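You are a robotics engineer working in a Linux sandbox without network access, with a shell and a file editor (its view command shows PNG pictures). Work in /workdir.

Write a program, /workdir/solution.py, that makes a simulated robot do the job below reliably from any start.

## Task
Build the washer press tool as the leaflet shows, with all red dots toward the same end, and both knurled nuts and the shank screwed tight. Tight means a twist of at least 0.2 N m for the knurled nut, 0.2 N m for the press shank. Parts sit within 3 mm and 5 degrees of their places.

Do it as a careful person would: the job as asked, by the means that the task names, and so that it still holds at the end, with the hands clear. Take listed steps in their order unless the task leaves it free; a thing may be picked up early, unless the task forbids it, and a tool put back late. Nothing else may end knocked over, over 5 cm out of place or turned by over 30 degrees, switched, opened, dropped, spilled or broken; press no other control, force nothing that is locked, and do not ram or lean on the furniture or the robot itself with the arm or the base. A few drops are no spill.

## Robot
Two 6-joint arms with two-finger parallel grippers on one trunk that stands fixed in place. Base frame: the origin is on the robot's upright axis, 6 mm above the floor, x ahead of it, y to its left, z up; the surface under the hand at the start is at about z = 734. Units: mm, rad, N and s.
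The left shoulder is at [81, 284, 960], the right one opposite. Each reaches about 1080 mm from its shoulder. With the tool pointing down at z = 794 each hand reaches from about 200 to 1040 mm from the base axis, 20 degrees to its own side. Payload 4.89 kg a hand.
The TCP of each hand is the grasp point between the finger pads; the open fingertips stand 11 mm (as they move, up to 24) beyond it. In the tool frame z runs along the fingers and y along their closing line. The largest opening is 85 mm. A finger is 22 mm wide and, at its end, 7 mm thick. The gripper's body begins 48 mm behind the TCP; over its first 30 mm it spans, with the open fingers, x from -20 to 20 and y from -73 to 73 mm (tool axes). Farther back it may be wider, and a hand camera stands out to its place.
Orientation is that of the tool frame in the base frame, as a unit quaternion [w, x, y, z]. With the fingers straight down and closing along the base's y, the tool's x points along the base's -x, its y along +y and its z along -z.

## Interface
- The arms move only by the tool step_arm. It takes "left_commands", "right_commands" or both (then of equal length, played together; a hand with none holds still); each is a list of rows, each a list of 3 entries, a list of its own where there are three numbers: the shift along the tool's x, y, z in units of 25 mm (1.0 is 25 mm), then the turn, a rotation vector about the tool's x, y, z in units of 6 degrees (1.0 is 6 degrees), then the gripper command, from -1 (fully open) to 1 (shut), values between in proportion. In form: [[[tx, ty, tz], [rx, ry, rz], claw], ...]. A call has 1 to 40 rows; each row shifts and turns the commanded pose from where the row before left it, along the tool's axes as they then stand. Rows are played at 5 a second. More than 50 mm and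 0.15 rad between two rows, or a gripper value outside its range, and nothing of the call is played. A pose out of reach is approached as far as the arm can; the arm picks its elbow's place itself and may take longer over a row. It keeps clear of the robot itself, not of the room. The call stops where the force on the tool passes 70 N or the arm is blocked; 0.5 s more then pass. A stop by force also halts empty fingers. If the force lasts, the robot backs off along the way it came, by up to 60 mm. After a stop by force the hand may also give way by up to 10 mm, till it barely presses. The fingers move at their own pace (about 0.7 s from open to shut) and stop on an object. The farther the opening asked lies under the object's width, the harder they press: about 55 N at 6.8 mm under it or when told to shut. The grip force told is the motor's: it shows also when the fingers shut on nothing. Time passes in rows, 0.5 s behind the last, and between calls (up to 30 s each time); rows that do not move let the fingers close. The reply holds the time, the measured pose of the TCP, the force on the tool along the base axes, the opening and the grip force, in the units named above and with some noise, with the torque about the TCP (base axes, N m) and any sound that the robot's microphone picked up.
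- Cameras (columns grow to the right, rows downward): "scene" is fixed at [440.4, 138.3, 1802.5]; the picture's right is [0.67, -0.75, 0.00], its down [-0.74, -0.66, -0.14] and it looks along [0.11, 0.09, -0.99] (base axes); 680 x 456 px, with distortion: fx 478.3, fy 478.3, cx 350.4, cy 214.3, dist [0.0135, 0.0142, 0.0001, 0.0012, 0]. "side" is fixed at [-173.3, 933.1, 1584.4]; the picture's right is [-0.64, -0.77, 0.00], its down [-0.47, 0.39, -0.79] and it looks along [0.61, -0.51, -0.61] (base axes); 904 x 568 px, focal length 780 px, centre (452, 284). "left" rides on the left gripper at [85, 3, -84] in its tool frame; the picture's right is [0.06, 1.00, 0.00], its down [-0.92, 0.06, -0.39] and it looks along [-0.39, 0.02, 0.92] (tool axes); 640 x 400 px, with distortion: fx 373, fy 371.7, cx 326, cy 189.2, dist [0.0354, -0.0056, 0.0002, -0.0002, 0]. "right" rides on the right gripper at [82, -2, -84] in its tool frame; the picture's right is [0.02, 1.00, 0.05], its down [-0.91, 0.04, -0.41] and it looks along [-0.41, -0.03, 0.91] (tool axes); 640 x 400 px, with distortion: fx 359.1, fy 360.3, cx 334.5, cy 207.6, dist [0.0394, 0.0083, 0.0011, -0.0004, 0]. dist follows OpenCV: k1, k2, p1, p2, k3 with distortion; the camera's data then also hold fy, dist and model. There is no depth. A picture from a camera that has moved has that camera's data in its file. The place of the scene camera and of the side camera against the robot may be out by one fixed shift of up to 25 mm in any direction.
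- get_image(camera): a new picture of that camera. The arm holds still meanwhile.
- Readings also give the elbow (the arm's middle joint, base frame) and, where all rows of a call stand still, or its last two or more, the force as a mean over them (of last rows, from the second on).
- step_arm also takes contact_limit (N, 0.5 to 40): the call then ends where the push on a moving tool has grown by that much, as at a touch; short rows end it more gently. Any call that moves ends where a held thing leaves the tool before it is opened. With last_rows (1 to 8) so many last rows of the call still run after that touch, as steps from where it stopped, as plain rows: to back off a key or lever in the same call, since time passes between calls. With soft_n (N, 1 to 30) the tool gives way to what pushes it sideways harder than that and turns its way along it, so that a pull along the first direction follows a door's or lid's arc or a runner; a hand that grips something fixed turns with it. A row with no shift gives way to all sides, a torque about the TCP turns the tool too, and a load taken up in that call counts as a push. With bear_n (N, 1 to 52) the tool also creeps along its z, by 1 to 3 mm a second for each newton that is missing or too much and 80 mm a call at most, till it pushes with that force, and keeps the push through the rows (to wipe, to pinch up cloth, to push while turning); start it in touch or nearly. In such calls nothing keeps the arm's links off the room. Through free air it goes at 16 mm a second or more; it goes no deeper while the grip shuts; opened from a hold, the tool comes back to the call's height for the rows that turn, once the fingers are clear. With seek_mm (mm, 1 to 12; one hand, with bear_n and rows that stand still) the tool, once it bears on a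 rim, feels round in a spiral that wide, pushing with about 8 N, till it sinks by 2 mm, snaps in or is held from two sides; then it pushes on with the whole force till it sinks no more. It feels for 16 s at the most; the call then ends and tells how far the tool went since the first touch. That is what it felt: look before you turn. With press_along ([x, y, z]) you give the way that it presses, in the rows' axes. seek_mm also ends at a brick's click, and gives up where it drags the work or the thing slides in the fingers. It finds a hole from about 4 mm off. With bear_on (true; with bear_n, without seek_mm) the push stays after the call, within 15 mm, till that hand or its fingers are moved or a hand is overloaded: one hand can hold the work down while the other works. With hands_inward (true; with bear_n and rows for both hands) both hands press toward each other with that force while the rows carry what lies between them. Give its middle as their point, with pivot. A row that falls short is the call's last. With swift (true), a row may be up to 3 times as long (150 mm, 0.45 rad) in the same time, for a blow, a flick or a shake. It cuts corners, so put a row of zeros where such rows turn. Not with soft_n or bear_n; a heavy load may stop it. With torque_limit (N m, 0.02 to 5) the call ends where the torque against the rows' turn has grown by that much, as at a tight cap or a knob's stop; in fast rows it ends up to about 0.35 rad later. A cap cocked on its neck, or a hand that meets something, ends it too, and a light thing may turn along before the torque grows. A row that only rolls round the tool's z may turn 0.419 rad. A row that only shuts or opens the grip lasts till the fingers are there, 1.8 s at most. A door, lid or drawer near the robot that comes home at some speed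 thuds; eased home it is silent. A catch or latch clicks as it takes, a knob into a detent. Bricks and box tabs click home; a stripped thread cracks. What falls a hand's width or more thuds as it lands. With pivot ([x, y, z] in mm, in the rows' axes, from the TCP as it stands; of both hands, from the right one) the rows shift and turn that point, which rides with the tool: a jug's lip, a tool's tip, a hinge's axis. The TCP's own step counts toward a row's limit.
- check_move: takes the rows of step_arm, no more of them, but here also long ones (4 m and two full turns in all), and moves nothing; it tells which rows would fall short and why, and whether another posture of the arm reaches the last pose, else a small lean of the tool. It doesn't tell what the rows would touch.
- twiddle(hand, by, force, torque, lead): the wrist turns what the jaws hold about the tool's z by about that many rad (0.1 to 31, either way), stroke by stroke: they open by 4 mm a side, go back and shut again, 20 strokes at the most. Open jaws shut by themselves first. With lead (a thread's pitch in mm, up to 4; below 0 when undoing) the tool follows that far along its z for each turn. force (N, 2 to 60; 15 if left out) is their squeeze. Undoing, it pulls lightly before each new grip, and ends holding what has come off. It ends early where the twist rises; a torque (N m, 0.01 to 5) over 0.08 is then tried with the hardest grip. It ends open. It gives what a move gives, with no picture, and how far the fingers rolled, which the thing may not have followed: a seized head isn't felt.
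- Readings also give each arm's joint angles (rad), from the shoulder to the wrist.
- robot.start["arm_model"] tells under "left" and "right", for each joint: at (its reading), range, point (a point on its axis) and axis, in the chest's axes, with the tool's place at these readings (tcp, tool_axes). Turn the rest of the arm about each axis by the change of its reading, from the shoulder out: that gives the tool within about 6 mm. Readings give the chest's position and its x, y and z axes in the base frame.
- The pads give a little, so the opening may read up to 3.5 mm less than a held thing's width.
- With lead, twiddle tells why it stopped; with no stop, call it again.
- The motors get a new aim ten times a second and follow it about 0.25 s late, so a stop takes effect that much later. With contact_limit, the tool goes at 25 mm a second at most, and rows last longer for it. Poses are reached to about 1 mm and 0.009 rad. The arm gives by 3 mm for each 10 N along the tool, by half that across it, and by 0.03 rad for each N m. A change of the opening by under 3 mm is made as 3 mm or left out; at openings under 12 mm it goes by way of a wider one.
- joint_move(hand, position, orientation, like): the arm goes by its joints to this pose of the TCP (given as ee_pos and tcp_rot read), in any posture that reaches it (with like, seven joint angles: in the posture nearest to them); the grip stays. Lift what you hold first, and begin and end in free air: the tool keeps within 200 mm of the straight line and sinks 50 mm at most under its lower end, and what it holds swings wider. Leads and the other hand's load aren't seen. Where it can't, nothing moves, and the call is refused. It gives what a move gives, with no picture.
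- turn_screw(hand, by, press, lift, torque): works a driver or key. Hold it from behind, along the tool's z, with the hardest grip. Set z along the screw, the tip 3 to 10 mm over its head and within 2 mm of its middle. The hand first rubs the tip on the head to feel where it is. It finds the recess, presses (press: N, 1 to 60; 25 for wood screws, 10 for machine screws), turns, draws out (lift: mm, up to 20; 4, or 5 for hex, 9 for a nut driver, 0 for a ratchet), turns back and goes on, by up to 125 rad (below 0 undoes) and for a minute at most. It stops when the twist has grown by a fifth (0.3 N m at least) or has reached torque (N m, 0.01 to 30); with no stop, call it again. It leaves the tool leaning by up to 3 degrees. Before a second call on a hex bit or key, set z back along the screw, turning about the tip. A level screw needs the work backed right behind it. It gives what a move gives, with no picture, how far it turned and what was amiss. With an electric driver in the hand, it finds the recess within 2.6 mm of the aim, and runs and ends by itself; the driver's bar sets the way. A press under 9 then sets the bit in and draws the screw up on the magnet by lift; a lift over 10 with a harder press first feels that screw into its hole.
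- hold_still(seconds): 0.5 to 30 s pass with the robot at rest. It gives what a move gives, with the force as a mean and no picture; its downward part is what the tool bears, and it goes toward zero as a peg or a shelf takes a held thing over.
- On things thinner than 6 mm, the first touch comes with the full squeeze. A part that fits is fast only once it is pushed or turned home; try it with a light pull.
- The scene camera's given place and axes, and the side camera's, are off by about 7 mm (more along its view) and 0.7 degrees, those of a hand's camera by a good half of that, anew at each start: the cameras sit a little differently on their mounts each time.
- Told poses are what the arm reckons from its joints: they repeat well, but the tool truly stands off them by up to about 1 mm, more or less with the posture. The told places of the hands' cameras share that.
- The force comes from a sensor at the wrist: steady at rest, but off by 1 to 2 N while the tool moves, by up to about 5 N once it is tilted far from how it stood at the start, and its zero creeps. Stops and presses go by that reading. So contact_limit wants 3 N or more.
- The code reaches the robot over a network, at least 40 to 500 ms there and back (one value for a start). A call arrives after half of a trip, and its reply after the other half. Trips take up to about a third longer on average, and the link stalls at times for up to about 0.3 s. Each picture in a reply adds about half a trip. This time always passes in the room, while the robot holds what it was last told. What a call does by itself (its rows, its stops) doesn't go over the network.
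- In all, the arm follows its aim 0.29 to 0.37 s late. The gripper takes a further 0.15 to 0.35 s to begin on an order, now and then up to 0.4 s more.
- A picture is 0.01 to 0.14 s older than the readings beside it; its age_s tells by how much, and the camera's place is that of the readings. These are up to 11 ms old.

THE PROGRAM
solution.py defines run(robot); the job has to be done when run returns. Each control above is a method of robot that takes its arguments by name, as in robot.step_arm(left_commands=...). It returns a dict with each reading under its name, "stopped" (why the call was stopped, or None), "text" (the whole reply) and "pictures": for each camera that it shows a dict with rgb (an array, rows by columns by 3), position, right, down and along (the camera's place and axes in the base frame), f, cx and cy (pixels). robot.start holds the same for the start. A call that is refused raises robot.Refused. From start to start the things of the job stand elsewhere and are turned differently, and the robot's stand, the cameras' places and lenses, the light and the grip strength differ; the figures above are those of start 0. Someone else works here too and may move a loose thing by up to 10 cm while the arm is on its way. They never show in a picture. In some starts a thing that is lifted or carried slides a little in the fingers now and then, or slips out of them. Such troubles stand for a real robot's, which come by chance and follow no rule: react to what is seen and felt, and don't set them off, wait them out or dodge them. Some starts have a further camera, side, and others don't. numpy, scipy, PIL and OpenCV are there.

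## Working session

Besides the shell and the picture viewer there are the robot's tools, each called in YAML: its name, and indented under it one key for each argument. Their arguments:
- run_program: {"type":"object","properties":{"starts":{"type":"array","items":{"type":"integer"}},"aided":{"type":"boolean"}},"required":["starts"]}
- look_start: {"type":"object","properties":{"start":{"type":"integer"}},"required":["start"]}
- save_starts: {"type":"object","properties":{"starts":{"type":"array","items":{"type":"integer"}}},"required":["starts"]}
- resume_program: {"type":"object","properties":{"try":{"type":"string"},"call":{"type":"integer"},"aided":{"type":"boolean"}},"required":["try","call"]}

Start 0 reads:
time: 0.0
left_ee_pos: [601.7, 368.3, 982.4]
left_tcp_rot: [0.0, 0.001, 1.0, -0.001]
left_ft_force: [0.0, 0.0, 0.0]
left_ft_torque: [0.0, 0.0, 0.0]
left_grip_width: 85.3
left_grasp_force: 0.1
left_joint angles: [-0.155, 0.159, 0.0, 1.819, 1.977, 1.569, -0.155]
left_elbow: [128.0, 423.0, 1380.2]
right_ee_pos: [552.6, -94.6, 1005.5]
right_tcp_rot: [0.0, 0.0, 1.0, 0.001]
right_ft_force: [0.0, 0.0, 0.0]
right_ft_torque: [0.0, 0.0, 0.0]
right_grip_width: 85.3
right_grasp_force: 0.1
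right_joint angles: [0.354, 0.246, 0.0, 1.649, 1.895, 1.569, 0.354]
right_elbow: [154.0, -377.8, 1372.0]
chest position: [0.1, 0.0, 959.7]
chest axes: [[1.0, -0.0005, 0.0], [0.0005, 1.0, 0.0], [0.0, 0.0, 1.0]]
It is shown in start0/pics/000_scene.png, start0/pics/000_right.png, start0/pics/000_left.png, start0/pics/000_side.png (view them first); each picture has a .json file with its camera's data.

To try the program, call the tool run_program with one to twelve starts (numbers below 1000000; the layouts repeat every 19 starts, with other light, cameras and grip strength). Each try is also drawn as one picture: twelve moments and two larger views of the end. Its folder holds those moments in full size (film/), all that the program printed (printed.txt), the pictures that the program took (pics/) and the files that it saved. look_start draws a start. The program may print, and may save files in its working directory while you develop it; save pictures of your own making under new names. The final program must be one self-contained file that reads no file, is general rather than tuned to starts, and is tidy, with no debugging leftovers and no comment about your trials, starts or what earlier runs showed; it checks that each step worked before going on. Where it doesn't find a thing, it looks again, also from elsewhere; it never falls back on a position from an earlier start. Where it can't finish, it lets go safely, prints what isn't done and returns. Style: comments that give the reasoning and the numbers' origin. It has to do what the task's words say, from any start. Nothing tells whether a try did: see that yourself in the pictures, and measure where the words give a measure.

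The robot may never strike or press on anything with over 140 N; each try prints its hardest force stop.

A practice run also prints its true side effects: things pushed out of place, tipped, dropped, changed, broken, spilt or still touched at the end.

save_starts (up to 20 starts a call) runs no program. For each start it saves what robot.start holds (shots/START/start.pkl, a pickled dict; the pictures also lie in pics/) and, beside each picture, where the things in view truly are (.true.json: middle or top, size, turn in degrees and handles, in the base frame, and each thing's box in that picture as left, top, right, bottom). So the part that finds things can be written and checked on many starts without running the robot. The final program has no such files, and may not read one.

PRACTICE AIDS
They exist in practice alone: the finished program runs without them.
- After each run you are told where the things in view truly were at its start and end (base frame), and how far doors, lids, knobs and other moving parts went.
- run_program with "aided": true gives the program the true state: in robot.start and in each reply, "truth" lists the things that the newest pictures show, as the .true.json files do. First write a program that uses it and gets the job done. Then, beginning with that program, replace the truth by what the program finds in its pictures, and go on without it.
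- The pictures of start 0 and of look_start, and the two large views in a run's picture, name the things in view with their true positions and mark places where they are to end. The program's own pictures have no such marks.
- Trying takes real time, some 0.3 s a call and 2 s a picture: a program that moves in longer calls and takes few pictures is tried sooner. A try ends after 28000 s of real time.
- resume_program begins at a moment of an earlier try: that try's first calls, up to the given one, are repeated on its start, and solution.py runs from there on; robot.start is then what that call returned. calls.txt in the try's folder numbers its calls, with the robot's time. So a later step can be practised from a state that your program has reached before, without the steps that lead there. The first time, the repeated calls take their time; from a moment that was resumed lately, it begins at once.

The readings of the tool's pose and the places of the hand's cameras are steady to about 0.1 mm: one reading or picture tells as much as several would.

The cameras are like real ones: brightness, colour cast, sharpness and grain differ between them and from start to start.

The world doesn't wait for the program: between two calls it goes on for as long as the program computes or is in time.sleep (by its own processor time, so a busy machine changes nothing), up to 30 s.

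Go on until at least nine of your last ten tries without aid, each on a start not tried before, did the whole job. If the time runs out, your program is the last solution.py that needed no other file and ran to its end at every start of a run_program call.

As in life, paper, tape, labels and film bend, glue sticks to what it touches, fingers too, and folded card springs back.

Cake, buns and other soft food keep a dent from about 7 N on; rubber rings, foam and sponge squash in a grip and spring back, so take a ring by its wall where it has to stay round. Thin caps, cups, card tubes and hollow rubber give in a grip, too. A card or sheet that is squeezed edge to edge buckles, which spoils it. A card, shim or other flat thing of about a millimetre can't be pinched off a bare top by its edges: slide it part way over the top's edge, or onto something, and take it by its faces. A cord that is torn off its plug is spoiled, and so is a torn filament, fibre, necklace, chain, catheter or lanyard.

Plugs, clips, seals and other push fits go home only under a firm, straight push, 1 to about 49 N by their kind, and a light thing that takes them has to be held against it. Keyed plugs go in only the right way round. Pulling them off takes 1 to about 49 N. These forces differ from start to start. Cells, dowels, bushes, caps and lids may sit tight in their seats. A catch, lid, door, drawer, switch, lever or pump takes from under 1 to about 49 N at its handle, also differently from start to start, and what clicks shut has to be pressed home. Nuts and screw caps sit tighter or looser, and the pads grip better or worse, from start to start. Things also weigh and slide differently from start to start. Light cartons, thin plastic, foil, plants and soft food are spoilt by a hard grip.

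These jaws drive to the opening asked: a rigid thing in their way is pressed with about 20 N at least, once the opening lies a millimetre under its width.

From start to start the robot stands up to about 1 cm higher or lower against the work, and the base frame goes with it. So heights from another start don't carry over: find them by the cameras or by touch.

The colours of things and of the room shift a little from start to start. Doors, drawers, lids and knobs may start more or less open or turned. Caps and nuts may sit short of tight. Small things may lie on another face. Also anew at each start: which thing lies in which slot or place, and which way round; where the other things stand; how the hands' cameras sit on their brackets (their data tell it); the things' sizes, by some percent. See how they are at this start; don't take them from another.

```bash
cd /workdir; ls -laR . | head -50; cat start0/pics/*.json; nproc; free -g; python3 -c "import cv2, scipy, numpy; print(cv2.__version__, scipy.__version__, numpy.__version__)"; pip list 2>/dev/null
```

```text
.:
total 16
drwxr-xr-x  4 agent agent 4096 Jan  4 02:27 .
drwxr-xr-x 22 root  root  4096 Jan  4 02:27 ..
drwxr-xr-x  2 agent agent 4096 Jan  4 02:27 pics
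drwxr-xr-x  3 agent agent 4096 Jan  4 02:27 start0

./pics:
total 8
drwxr-xr-x 2 agent agent 4096 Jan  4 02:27 .
drwxr-xr-x 4 agent agent 4096 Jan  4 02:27 ..

./start0:
total 12
drwxr-xr-x 3 agent agent 4096 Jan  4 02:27 .
drwxr-xr-x 4 agent agent 4096 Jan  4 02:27 ..
drwxr-xr-x 2 agent agent 4096 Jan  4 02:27 pics

./start0/pics:
total 1828
drwxr-xr-x 2 agent agent   4096 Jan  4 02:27 .
drwxr-xr-x 3 agent agent   4096 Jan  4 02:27 ..
-rw-r--r-- 1 agent agent    275 Jan  1  1970 000_left.json
-rw-r--r-- 1 agent agent 349057 Jan  1  1970 000_left.png
-rw-r--r-- 1 agent agent    276 Jan  1  1970 000_right.json
-rw-r--r-- 1 agent agent 327096 Jan  1  1970 000_right.png
-rw-r--r-- 1 agent agent    269 Jan  1  1970 000_scene.json
-rw-r--r-- 1 agent agent 423406 Jan  1  1970 000_scene.png
-rw-r--r-- 1 agent agent    197 Jan  1  1970 000_side.json
-rw-r--r-- 1 agent agent 738906 Jan  1  1970 000_side.png
{"position": [517.5, 370.9, 1066.8], "right": [-0.0586, 0.9983, -0.0006], "down": [0.9211, 0.0543, 0.3854], "along": [0.3849, 0.022, -0.9227], "f": 373.0, "cx": 326.0, "cy": 189.2, "fy": 371.7, "dist": [0.0354, -0.0056, 0.0002, -0.0002, 0], "model": "radial", "age_s": 0.044}{"position": [470.6, -97.7, 1087.4], "right": [-0.0224, 0.9988, -0.0446], "down": [0.9118, 0.0388, 0.4089], "along": [0.4101, -0.0315, -0.9115], "f": 359.1, "cx": 334.5, "cy": 207.6, "fy": 360.3, "dist": [0.0394, 0.0083, 0.0011, -0.0004, 0], "model": "radial", "age_s": 0.026}{"position": [440.4, 138.3, 1802.5], "right": [0.6668, -0.7452, 0.0], "down": [-0.7378, -0.6602, -0.141], "along": [0.1051, 0.094, -0.99], "f": 478.3, "cx": 350.4, "cy": 214.3, "fy": 478.3, "dist": [0.0135, 0.0142, 0.0001, 0.0012, 0], "model": "radial", "age_s": 0.051}{"position": [-173.3, 933.1, 1584.4], "right": [-0.6406, -0.7679, 0.0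], "down": [-0.4709, 0.3929, -0.7899], "along": [0.6065, -0.506, -0.6133], "f": 780.3, "cx": 452.0, "cy": 284.0, "age_s": 0.099}2
               total        used        free      shared  buff/cache   available
Mem:               3           0           3           0           0           3
Swap:              0           0           0
4.12.0 1.16.1 2.3.5
```

View /workdir/start0/pics/000_scene.png

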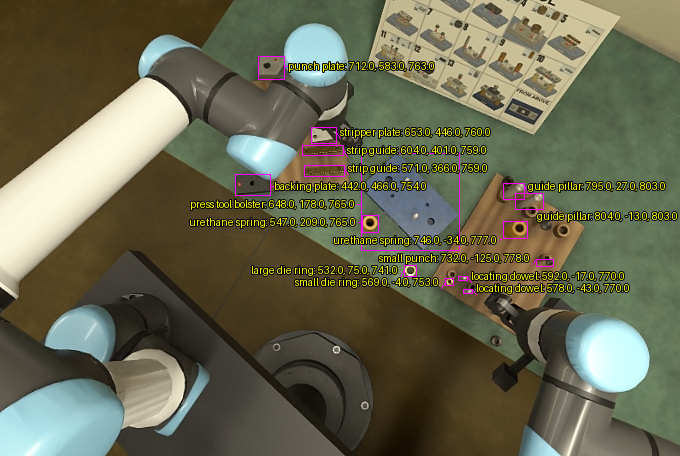

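View /workdir/start0/pics/000_right.png

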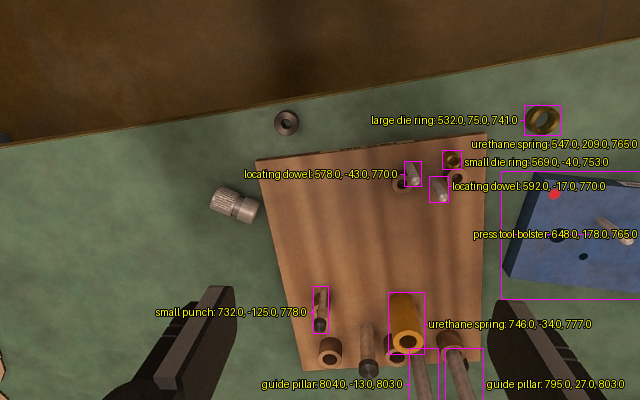

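View /workdir/start0/pics/000_left.png

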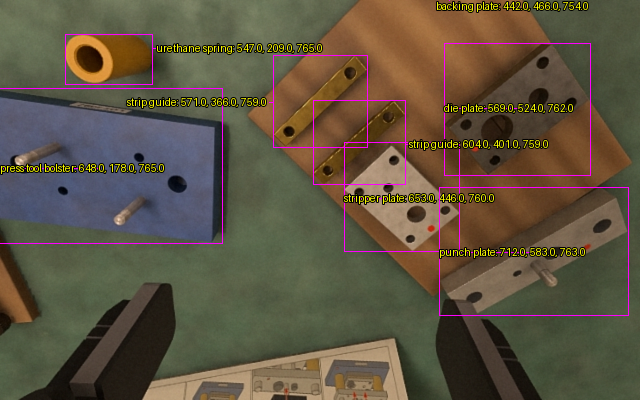

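View /workdir/start0/pics/000_side.png

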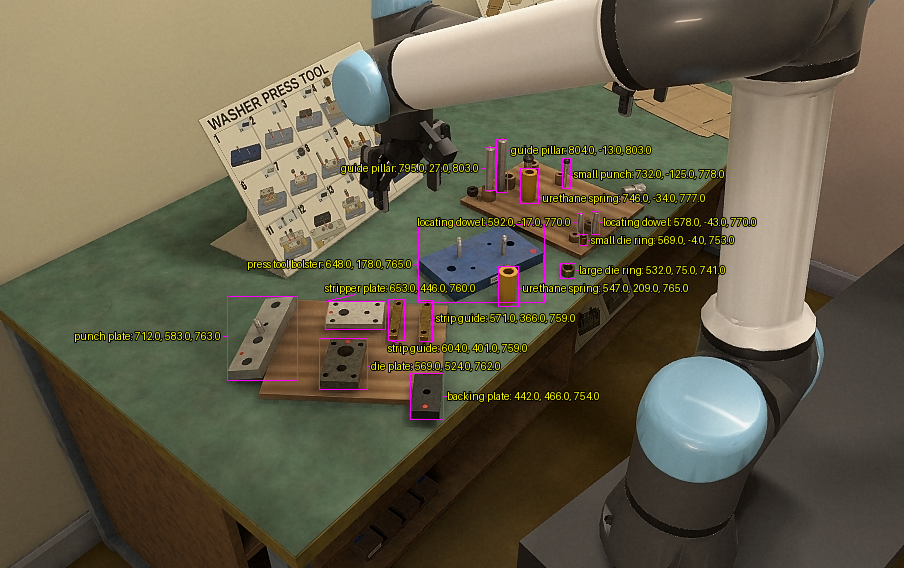

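save_starts:
  starts: [0,1,2,3,4,5,6,7,8,9,10,11,12,13,14,15,16,17,18,19]

```text
shots/0: start.pkl, pics/000_scene.true.json, pics/000_right.true.json, pics/000_left.true.json, pics/000_side.true.json
shots/1: start.pkl, pics/000_scene.true.json, pics/000_right.true.json, pics/000_left.true.json, pics/000_side.true.json
shots/2: start.pkl, pics/000_scene.true.json, pics/000_right.true.json, pics/000_left.true.json, pics/000_side.true.json
shots/3: start.pkl, pics/000_scene.true.json, pics/000_right.true.json, pics/000_left.true.json, pics/000_side.true.json
shots/4: start.pkl, pics/000_scene.true.json, pics/000_right.true.json, pics/000_left.true.json, pics/000_side.true.json
shots/5: start.pkl, pics/000_scene.true.json, pics/000_right.true.json, pics/000_left.true.json, pics/000_side.true.json
shots/6: start.pkl, pics/000_scene.true.json, pics/000_right.true.json, pics/000_left.true.json, pics/000_side.true.json
shots/7: start.pkl, pics/000_scene.true.json, pics/000_right.true.json, pics/000_left.true.json, pics/000_side.true.json
shots/8: start.pkl, pics/000_scene.true.json, pics/000_right.true.json, pics/000_left.true.json, pics/000_side.true.json
shots/9: start.pkl, pics/000_scene.true.json, pics/000_right.true.json, pics/000_left.true.json, pics/000_side.true.json
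shots/10: start.pkl, pics/000_scene.true.json, pics/000_right.true.json, pics/000_left.true.json, pics/000_side.true.json
shots/11: start.pkl, pics/000_scene.true.json, pics/000_right.true.json, pics/000_left.true.json, pics/000_side.true.json
shots/12: start.pkl, pics/000_scene.true.json, pics/000_right.true.json, pics/000_left.true.json, pics/000_side.true.json
shots/13: start.pkl, pics/000_scene.true.json, pics/000_right.true.json, pics/000_left.true.json, pics/000_side.true.json
shots/14: start.pkl, pics/000_scene.true.json, pics/000_right.true.json, pics/000_left.true.json, pics/000_side.true.json
shots/15: start.pkl, pics/000_scene.true.json, pics/000_right.true.json, pics/000_left.true.json, pics/000_side.true.json
shots/16: start.pkl, pics/000_scene.true.json, pics/000_right.true.json, pics/000_left.true.json, pics/000_side.true.json
shots/17: start.pkl, pics/000_scene.true.json, pics/000_right.true.json, pics/000_left.true.json, pics/000_side.true.json
shots/18: start.pkl, pics/000_scene.true.json, pics/000_right.true.json, pics/000_left.true.json, pics/000_side.true.json
shots/19: start.pkl, pics/000_scene.true.json, pics/000_right.true.json, pics/000_left.true.json, pics/000_side.true.json
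```

```bash
cd /workdir; ls shots/0 shots/0/pics; for c in scene side; do cat shots/0/pics/000_$c.true.json; echo; done; python3 -c "
import pickle
d=pickle.load(open('shots/0/start.pkl','rb'))
for k,v in d.items():
    if k=='pictures':
        for c,p in v.items(): print(c,{a:(b if a!='rgb' else b.shape) for a,b in p.items()})
    else: print(k,v)
"
```

```text
shots/0:
pics
start.pkl

shots/0/pics:
000_left.json
000_left.png
000_left.true.json
000_right.json
000_right.png
000_right.true.json
000_scene.json
000_scene.png
000_scene.true.json
000_side.json
000_side.png
000_side.true.json
{"time_s": 0.0, "things": [{"name": "press tool bolster", "centre": [648.0, 178.0, 765.0], "size": [196.0, 114.0, 63.0], "yaw": -94.0, "tilt": 0, "foot_top_z": [734.0, 797.0], "box": [361, 153, 459, 250]}, {"name": "die plate", "centre": [569.0, 524.0, 762.0], "size": [91.0, 56.0, 14.0], "yaw": -43.0, "tilt": 0, "foot_top_z": [754.0, 769.0]}, {"name": "stripper plate", "centre": [653.0, 446.0, 760.0], "size": [91.0, 56.0, 10.0], "yaw": 50.0, "tilt": 0, "foot_top_z": [754.0, 765.0], "box": [311, 127, 336, 143]}, {"name": "punch plate", "centre": [712.0, 583.0, 763.0], "size": [169.0, 52.0, 44.0], "yaw": 131.0, "tilt": 14, "foot_top_z": [734.0, 793.0], "box": [258, 56, 284, 79]}, {"name": "backing plate", "centre": [442.0, 466.0, 754.0], "size": [74.0, 41.0, 17.0], "yaw": 137.0, "tilt": 0, "foot_top_z": [746.0, 763.0], "box": [235, 174, 270, 195]}, {"name": "locating dowel", "centre": [592.0, -17.0, 770.0], "size": [8.0, 8.0, 47.0], "yaw": -148.0, "tilt": 0, "foot_top_z": [746.0, 794.0], "box": [458, 276, 467, 280]}, {"name": "small die ring", "centre": [569.0, -4.0, 753.0], "size": [14.0, 14.0, 14.0], "yaw": 141.0, "tilt": 0, "foot_top_z": [746.0, 761.0], "box": [445, 278, 453, 285]}, {"name":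 "strip guide", "centre": [604.0, 401.0, 759.0], "size": [91.0, 14.0, 8.0], "yaw": -43.0, "tilt": 0, "foot_top_z": [754.0, 763.0], "box": [302, 145, 343, 155]}, {"name": "guide pillar", "centre": [795.0, 27.0, 803.0], "size": [16.0, 16.0, 114.0], "yaw": 144.0, "tilt": 0, "foot_top_z": [746.0, 860.0], "box": [503, 183, 524, 199]}, {"name": "urethane spring", "centre": [547.0, 209.0, 765.0], "size": [31.0, 31.0, 62.0], "yaw": 67.0, "tilt": 0, "foot_top_z": [734.0, 796.0], "box": [362, 215, 378, 232]}, {"name": "small punch", "centre": [732.0, -125.0, 778.0], "size": [13.0, 13.0, 64.0], "yaw": 85.0, "tilt": 0, "foot_top_z": [746.0, 810.0], "box": [536, 259, 553, 266]}, {"name": "locating dowel", "centre": [578.0, -43.0, 770.0], "size": [8.0, 8.0, 47.0], "yaw": 171.0, "tilt": 0, "foot_top_z": [746.0, 794.0], "box": [463, 289, 472, 293]}, {"name": "large die ring", "centre": [532.0, 75.0, 741.0], "size": [25.0, 25.0, 14.0], "yaw": -24.0, "tilt": 0, "foot_top_z": [734.0, 748.0], "box": [404, 265, 416, 276]}, {"name": "strip guide", "centre": [571.0, 366.0, 759.0], "size": [91.0, 14.0, 8.0], "yaw": -43.0, "tilt": 0, "foot_top_z": [754.0, 763.0], "box": [304, 165, 344, 176]}, {"name": "guide pillar", "centre": [804.0, -13.0, 803.0], "size": [16.0, 16.0, 114.0], "yaw": -23.0, "tilt": 0, "foot_top_z": [746.0, 860.0], "box": [515, 193, 543, 209]}, {"name": "urethane spring", "centre": [746.0, -34.0, 777.0], "size": [31.0, 31.0, 62.0], "yaw": -145.0, "tilt": 0, "foot_top_z": [746.0, 808.0], "box": [503, 221, 527, 238]}]}
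{"time_s": 0.0, "things": [{"name": "press tool bolster", "centre": [648.0, 178.0, 765.0], "size": [196.0, 114.0, 63.0], "yaw": -94.0, "tilt": 0, "foot_top_z": [734.0, 797.0], "box": [418, 224, 544, 302]}, {"name": "die plate", "centre": [569.0, 524.0, 762.0], "size": [91.0, 56.0, 14.0], "yaw": -43.0, "tilt": 0, "foot_top_z": [754.0, 769.0], "box": [319, 338, 367, 389]}, {"name": "stripper plate", "centre": [653.0, 446.0, 760.0], "size": [91.0, 56.0, 10.0], "yaw": 50.0, "tilt": 0, "foot_top_z": [754.0, 765.0], "box": [325, 301, 385, 329]}, {"name": "punch plate", "centre": [712.0, 583.0, 763.0], "size": [169.0, 52.0, 44.0], "yaw": 131.0, "tilt": 14, "foot_top_z": [734.0, 793.0], "box": [227, 296, 297, 380]}, {"name": "backing plate", "centre": [442.0, 466.0, 754.0], "size": [74.0, 41.0, 17.0], "yaw": 137.0, "tilt": 0, "foot_top_z": [746.0, 763.0], "box": [410, 373, 443, 419]}, {"name": "locating dowel", "centre": [592.0, -17.0, 770.0], "size": [8.0, 8.0, 47.0], "yaw": -148.0, "tilt": 0, "foot_top_z": [746.0, 794.0], "box": [577, 213, 583, 234]}, {"name": "small die ring", "centre": [569.0, -4.0, 753.0], "size": [14.0, 14.0, 14.0], "yaw": 141.0, "tilt": 0, "foot_top_z": [746.0, 761.0], "box": [579, 234, 587, 245]}, {"name": "strip guide", "centre": [604.0, 401.0, 759.0], "size": [91.0, 14.0, 8.0], "yaw": -43.0, "tilt": 0, "foot_top_z": [754.0, 763.0], "box": [388, 299, 404, 340]}, {"name": "guide pillar", "centre": [795.0, 27.0, 803.0], "size": [16.0, 16.0, 114.0], "yaw": 144.0, "tilt": 0, "foot_top_z": [746.0, 860.0], "box": [485, 147, 495, 190]}, {"name": "urethane spring", "centre": [547.0, 209.0, 765.0], "size": [31.0, 31.0, 62.0], "yaw": 67.0, "tilt": 0, "foot_top_z": [734.0, 796.0], "box": [498, 266, 518, 306]}, {"name": "small punch", "centre": [732.0, -125.0, 778.0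], "size": [13.0, 13.0, 64.0], "yaw": 85.0, "tilt": 0, "foot_top_z": [746.0, 810.0], "box": [562, 158, 570, 188]}, {"name": "locating dowel", "centre": [578.0, -43.0, 770.0], "size": [8.0, 8.0, 47.0], "yaw": 171.0, "tilt": 0, "foot_top_z": [746.0, 794.0], "box": [591, 211, 599, 234]}, {"name": "large die ring", "centre": [532.0, 75.0, 741.0], "size": [25.0, 25.0, 14.0], "yaw": -24.0, "tilt": 0, "foot_top_z": [734.0, 748.0], "box": [560, 263, 575, 278]}, {"name": "strip guide", "centre": [571.0, 366.0, 759.0], "size": [91.0, 14.0, 8.0], "yaw": -43.0, "tilt": 0, "foot_top_z": [754.0, 763.0], "box": [419, 300, 432, 341]}, {"name": "guide pillar", "centre": [804.0, -13.0, 803.0], "size": [16.0, 16.0, 114.0], "yaw": -23.0, "tilt": 0, "foot_top_z": [746.0, 860.0], "box": [496, 139, 507, 192]}, {"name": "urethane spring", "centre": [746.0, -34.0, 777.0], "size": [31.0, 31.0, 62.0], "yaw": -145.0, "tilt": 0, "foot_top_z": [746.0, 808.0], "box": [520, 168, 538, 203]}]}
stopped None
text time: 0.0
left_ee_pos: [601.7, 368.3, 982.4]
left_tcp_rot: [0.0, 0.001, 1.0, -0.001]
left_ft_force: [0.0, 0.0, 0.0]
left_ft_torque: [0.0, 0.0, 0.0]
left_grip_width: 85.3
left_grasp_force: 0.1
left_joint angles: [-0.155, 0.159, 0.0, 1.819, 1.977, 1.569, -0.155]
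left_elbow: [128.0, 423.0, 1380.2]
right_ee_pos: [552.6, -94.6, 1005.5]
right_tcp_rot: [0.0, 0.0, 1.0, 0.001]
right_ft_force: [0.0, 0.0, 0.0]
right_ft_torque: [0.0, 0.0, 0.0]
right_grip_width: 85.3
right_grasp_force: 0.1
right_joint angles: [0.354, 0.246, 0.0, 1.649, 1.895, 1.569, 0.354]
right_elbow: [154.0, -377.8, 1372.0]
chest position: [0.1, 0.0, 959.7]
chest axes: [[1.0, -0.0005, 0.0], [0.0005, 1.0, 0.0], [0.0, 0.0, 1.0]]
time 0.0
left_ee_pos [601.7, 368.3, 982.4]
left_tcp_rot [0.0, 0.001, 1.0, -0.001]
left_ft_force [0.0, 0.0, 0.0]
left_ft_torque [0.0, 0.0, 0.0]
left_grip_width 85.3
left_grasp_force 0.1
left_joint angles [-0.155, 0.159, 0.0, 1.819, 1.977, 1.569, -0.155]
left_elbow [128.0, 423.0, 1380.2]
right_ee_pos [552.6, -94.6, 1005.5]
right_tcp_rot [0.0, 0.0, 1.0, 0.001]
right_ft_force [0.0, 0.0, 0.0]
right_ft_torque [0.0, 0.0, 0.0]
right_grip_width 85.3
right_grasp_force 0.1
right_joint angles [0.354, 0.246, 0.0, 1.649, 1.895, 1.569, 0.354]
right_elbow [154.0, -377.8, 1372.0]
chest position [0.1, 0.0, 959.7]
chest axes [[1.0, -0.0005, 0.0], [0.0005, 1.0, 0.0], [0.0, 0.0, 1.0]]
scene {'position': array([ 440.4,  138.3, 1802.5]), 'right': array([ 0.6668, -0.7452,  0.    ]), 'down': array([-0.7378, -0.6602, -0.141 ]), 'along': array([ 0.1051,  0.094 , -0.99  ]), 'f': 478.3, 'cx': 350.4, 'cy': 214.3, 'fy': 478.3, 'dist': array([0.0135, 0.0142, 0.0001, 0.0012, 0.    ]), 'model': 'radial', 'age_s': 0.051, 'rgb': (456, 680, 3)}
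right {'position': array([ 470.6,  -97.7, 1087.4]), 'right': array([-0.0224,  0.9988, -0.0446]), 'down': array([0.9118, 0.0388, 0.4089]), 'along': array([ 0.4101, -0.0315, -0.9115]), 'f': 359.1, 'cx': 334.5, 'cy': 207.6, 'fy': 360.3, 'dist': array([ 0.0394,  0.0083,  0.0011, -0.0004,  0.    ]), 'model': 'radial', 'age_s': 0.026, 'rgb': (400, 640, 3)}
left {'position': array([ 517.5,  370.9, 1066.8]), 'right': array([-5.860e-02,  9.983e-01, -6.000e-04]), 'down': array([0.9211, 0.0543, 0.3854]), 'along': array([ 0.3849,  0.022 , -0.9227]), 'f': 373.0, 'cx': 326.0, 'cy': 189.2, 'fy': 371.7, 'dist': array([ 0.0354, -0.0056,  0.0002, -0.0002,  0.    ]), 'model': 'radial', 'age_s': 0.044, 'rgb': (400, 640, 3)}
side {'position': array([-173.3,  933.1, 1584.4]), 'right': array([-0.6406, -0.7679,  0.    ]), 'down': array([-0.4709,  0.3929, -0.7899]), 'along': array([ 0.6065, -0.506 , -0.6133]), 'f': 780.3, 'cx': 452.0, 'cy': 284.0, 'age_s': 0.099, 'rgb': (568, 904, 3)}
arm_model {'left': {'at': [-0.15516, 0.15935, 0.0, 1.81881, 1.97746, 1.5694, -0.15621], 'range': [[-2.96706, 2.96706], [-1.65806, 1.95477], [0.0, 0.0], [0.03491, 2.86234], [-1.15192, 4.76475], [-2.96706, 2.96706], [-3.05433, 3.05433]], 'point': [[60.0, 420.0, 0.0], [81.3, 283.7, 0.0], [81.3, 283.7, 0.0], [127.7, 423.5, 419.6], [483.3, 479.1, 264.4], [502.9, 353.6, 264.4], [601.7, 368.9, 164.3]], 'axis': [[0.0, 0.0, -1.0], [-0.1545, 0.988, 0.0], [0.0, 0.0, 0.0], [-0.1545, 0.988, 0.0], [0.1545, -0.988, 0.0], [0.988, 0.1545, -0.0006], [0.0004, 0.0014, 1.0]], 'slides': [False, False, False, False, False, False, False], 'tcp': [601.6, 368.7, 22.3], 'tool_axes': [[-1.0, 0.001, 0.0004], [0.001, 1.0, -0.0014], [-0.0004, -0.0014, -1.0]]}, 'right': {'at': [0.35465, 0.24574, 0.0, 1.64916, 1.8949, 1.56923, 0.35413], 'range': [[-2.96706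, 2.96706], [-1.65806, 1.95477], [0.0, 0.0], [0.03491, 2.86234], [-1.15192, 4.76475], [-2.96706, 2.96706], [-3.05433, 3.05433]], 'point': [[60.0, -420.0, 0.0], [12.1, -290.6, 0.0], [12.1, -290.6, 0.0], [154.5, -377.5, 412.2], [503.0, -248.5, 287.4], [458.9, -129.4, 287.4], [552.7, -94.5, 187.4]], 'axis': [[0.0, 0.0, 1.0], [-0.3472, 0.9378, 0.0], [0.0, 0.0, 0.0], [-0.3472, 0.9378, 0.0], [0.3472, -0.9378, 0.0], [-0.9378, -0.3472, -0.0001], [-0.0005, 0.0015, -1.0]], 'slides': [False, False, False, False, False, False, False], 'tcp': [552.6, -94.3, 45.4], 'tool_axes': [[-1.0, -0.0005, 0.0005], [-0.0005, 1.0, 0.0015], [-0.0005, 0.0015, -1.0]]}}
```

View /workdir/shots/0/pics/000_side.png

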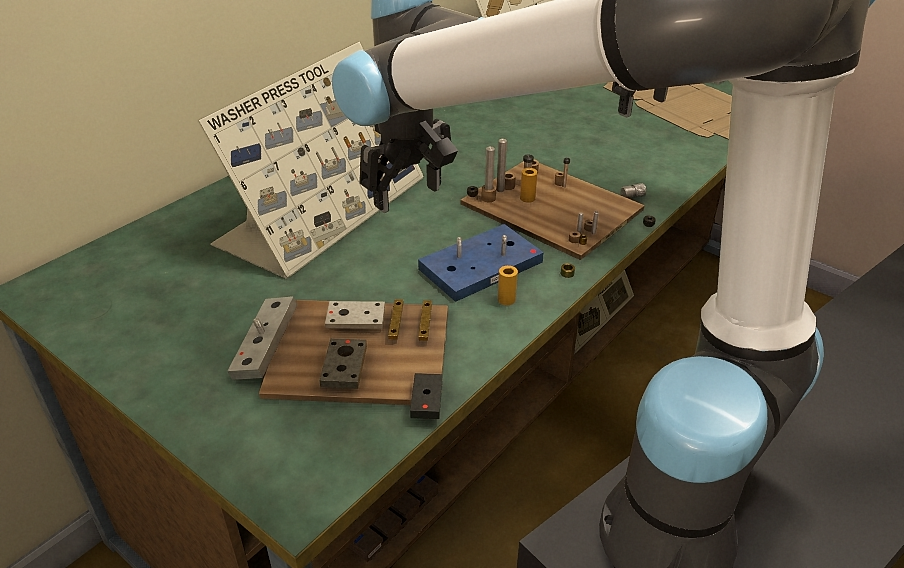

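```bash
cd /workdir; mkdir -p dev; python3 -c "
import cv2, numpy as np
for g in range(5):
    ims=[]
    for s in range(g*4,g*4+4):
        im=cv2.imread(f'shots/{s}/pics/000_side.png'); im=cv2.resize(im,(904,568)); cv2.putText(im,str(s),(10,30),0,1,(0,0,255),2); ims.append(im)
    cv2.imwrite(f'dev/side{g}.jpg',np.vstack([np.hstack(ims[:2]),np.hstack(ims[2:])]))
"
python3 -c "
import json,glob
for s in range(20):
    seen={}
    for f in glob.glob(f'shots/{s}/pics/*.true.json'):
        for t in json.load(open(f))['things']:
            seen[(t['name'],tuple(t['centre']))]=t
    print('--',s,len(seen))
    if s in (1,2,19):
      for k in sorted(seen): t=seen[k]; print('  ',t['name'],t['centre'],t['size'],t['yaw'],t['tilt'],t['foot_top_z'])
    else:
      print([ (t['name'],t['tilt']) for t in seen.values() if t['tilt']], [(t['centre'],t['size'],t['yaw']) for t in seen.values() if 'bolster' in t['name']])
"
```

```text
-- 0 16
[('punch plate', 14)] [([648.0, 178.0, 765.0], [196.0, 114.0, 63.0], -94.0)]
-- 1 16
   backing plate [728.0, 419.0, 765.0] [74.0, 41.0, 17.0] 105.0 0 [756.0, 773.0]
   die plate [798.0, 336.0, 771.0] [91.0, 56.0, 14.0] -54.0 0 [764.0, 779.0]
   guide pillar [891.0, -296.0, 814.0] [16.0, 16.0, 114.0] -37.0 0 [757.0, 870.0]
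   guide pillar [906.0, -247.0, 814.0] [16.0, 16.0, 114.0] 33.0 0 [757.0, 870.0]
   large die ring [941.0, -235.0, 764.0] [25.0, 25.0, 14.0] 173.0 0 [757.0, 771.0]
   locating dowel [682.0, -235.0, 781.0] [8.0, 8.0, 47.0] -103.0 0 [757.0, 804.0]
   locating dowel [684.0, -288.0, 781.0] [8.0, 8.0, 47.0] -178.0 0 [757.0, 804.0]
   press tool bolster [802.0, 0.0, 776.0] [196.0, 114.0, 63.0] -72.0 0 [744.0, 808.0]
   punch plate [878.0, 259.0, 778.0] [169.0, 52.0, 44.0] -105.0 0 [756.0, 800.0]
   small die ring [630.0, -64.0, 752.0] [14.0, 14.0, 14.0] -152.0 0 [744.0, 759.0]
   small punch [839.0, -413.0, 789.0] [13.0, 13.0, 64.0] 93.0 0 [757.0, 821.0]
   strip guide [645.0, 300.0, 768.0] [91.0, 14.0, 8.0] -120.0 0 [764.0, 772.0]
   strip guide [689.0, 274.0, 768.0] [91.0, 14.0, 8.0] -120.0 0 [764.0, 772.0]
   stripper plate [749.0, 234.0, 769.0] [91.0, 56.0, 10.0] -120.0 0 [764.0, 774.0]
   urethane spring [783.0, -217.0, 788.0] [31.0, 31.0, 62.0] 148.0 0 [757.0, 819.0]
   urethane spring [819.0, -319.0, 788.0] [31.0, 31.0, 62.0] 8.0 0 [757.0, 819.0]
-- 2 16
   backing plate [562.0, 13.0, 749.0] [74.0, 41.0, 17.0] -21.0 0 [741.0, 758.0]
   die plate [699.0, 278.0, 768.0] [91.0, 56.0, 14.0] -94.0 0 [760.0, 775.0]
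   guide pillar [794.0, -363.0, 810.0] [16.0, 16.0, 114.0] 83.0 0 [753.0, 867.0]
   guide pillar [819.0, -285.0, 810.0] [16.0, 16.0, 114.0] -46.0 0 [753.0, 867.0]
   large die ring [781.0, -439.0, 761.0] [25.0, 25.0, 14.0] -40.0 0 [753.0, 768.0]
   locating dowel [585.0, -246.0, 777.0] [8.0, 8.0, 47.0] -110.0 0 [753.0, 801.0]
   locating dowel [592.0, -285.0, 777.0] [8.0, 8.0, 47.0] -80.0 0 [753.0, 801.0]
   press tool bolster [737.0, -49.0, 773.0] [196.0, 114.0, 63.0] -77.0 0 [741.0, 804.0]
   punch plate [867.0, 244.0, 770.0] [169.0, 52.0, 44.0] 118.0 6 [741.0, 800.0]
   small die ring [539.0, -378.0, 748.0] [14.0, 14.0, 14.0] -177.0 0 [741.0, 755.0]
   small punch [729.0, -446.0, 785.0] [13.0, 13.0, 64.0] 20.0 0 [753.0, 817.0]
   strip guide [569.0, 180.0, 765.0] [91.0, 14.0, 8.0] -94.0 0 [760.0, 769.0]
   strip guide [620.0, 177.0, 765.0] [91.0, 14.0, 8.0] -94.0 0 [760.0, 769.0]
   stripper plate [692.0, 168.0, 766.0] [91.0, 56.0, 10.0] -94.0 0 [760.0, 771.0]
   urethane spring [619.0, -432.0, 784.0] [31.0, 31.0, 62.0] -166.0 0 [753.0, 815.0]
   urethane spring [722.0, -335.0, 784.0] [31.0, 31.0, 62.0] -30.0 0 [753.0, 815.0]
-- 3 16
[] [([691.0, 71.0, 761.0], [185.0, 107.0, 60.0], -87.0)]
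-- 4 16
[] [([740.0, 65.0, 762.0], [196.0, 114.0, 63.0], -57.0)]
-- 5 16
[] [([755.0, -32.0, 773.0], [184.0, 106.0, 59.0], -83.0)]
-- 6 16
[('punch plate', 23)] [([694.0, -106.0, 771.0], [196.0, 114.0, 63.0], -77.0)]
-- 7 16
[] [([774.0, 107.0, 776.0], [196.0, 114.0, 63.0], -90.0)]
-- 8 16
[] [([885.0, 30.0, 778.0], [196.0, 114.0, 63.0], -85.0)]
-- 9 16
[('punch plate', 17)] [([733.0, -195.0, 776.0], [178.0, 103.0, 58.0], -142.0)]
-- 10 16
[] [([731.0, -59.0, 774.0], [180.0, 104.0, 58.0], -120.0)]
-- 11 16
[] [([662.0, -76.0, 781.0], [197.0, 114.0, 64.0], -106.0)]
-- 12 16
[('punch plate', 7)] [([712.0, 147.0, 765.0], [178.0, 103.0, 58.0], -70.0)]
-- 13 16
[('backing plate', 15)] [([773.0, 30.0, 765.0], [177.0, 103.0, 57.0], -93.0)]
-- 14 16
[('backing plate', 11)] [([755.0, 135.0, 763.0], [196.0, 114.0, 63.0], -81.0)]
-- 15 16
[] [([716.0, -28.0, 765.0], [183.0, 106.0, 59.0], -89.0)]
-- 16 16
[('punch plate', 9), ('backing plate', 12)] [([858.0, 21.0, 766.0], [194.0, 113.0, 63.0], -83.0)]
-- 17 16
[] [([859.0, -46.0, 777.0], [196.0, 114.0, 63.0], -65.0)]
-- 18 16
[] [([825.0, 23.0, 770.0], [196.0, 114.0, 63.0], -68.0)]
-- 19 16
   backing plate [442.0, 466.0, 754.0] [74.0, 41.0, 17.0] 137.0 0 [746.0, 763.0]
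   die plate [569.0, 524.0, 762.0] [91.0, 56.0, 14.0] -43.0 0 [754.0, 769.0]
   guide pillar [795.0, 27.0, 803.0] [16.0, 16.0, 114.0] 144.0 0 [746.0, 860.0]
   guide pillar [804.0, -13.0, 803.0] [16.0, 16.0, 114.0] -23.0 0 [746.0, 860.0]
   large die ring [532.0, 75.0, 741.0] [25.0, 25.0, 14.0] -24.0 0 [734.0, 748.0]
   locating dowel [578.0, -43.0, 770.0] [8.0, 8.0, 47.0] 171.0 0 [746.0, 794.0]
   locating dowel [592.0, -17.0, 770.0] [8.0, 8.0, 47.0] -148.0 0 [746.0, 794.0]
   press tool bolster [648.0, 178.0, 765.0] [196.0, 114.0, 63.0] -94.0 0 [734.0, 797.0]
   punch plate [712.0, 583.0, 763.0] [169.0, 52.0, 44.0] 132.0 14 [734.0, 793.0]
   small die ring [569.0, -4.0, 753.0] [14.0, 14.0, 14.0] 141.0 0 [746.0, 761.0]
   small punch [732.0, -125.0, 778.0] [13.0, 13.0, 64.0] 85.0 0 [746.0, 810.0]
   strip guide [571.0, 366.0, 759.0] [91.0, 14.0, 8.0] -43.0 0 [754.0, 763.0]
   strip guide [604.0, 401.0, 759.0] [91.0, 14.0, 8.0] -43.0 0 [754.0, 763.0]
   stripper plate [653.0, 446.0, 760.0] [91.0, 56.0, 10.0] 50.0 0 [754.0, 765.0]
   urethane spring [547.0, 209.0, 765.0] [31.0, 31.0, 62.0] 67.0 0 [734.0, 796.0]
   urethane spring [746.0, -34.0, 777.0] [31.0, 31.0, 62.0] -145.0 0 [746.0, 808.0]
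```

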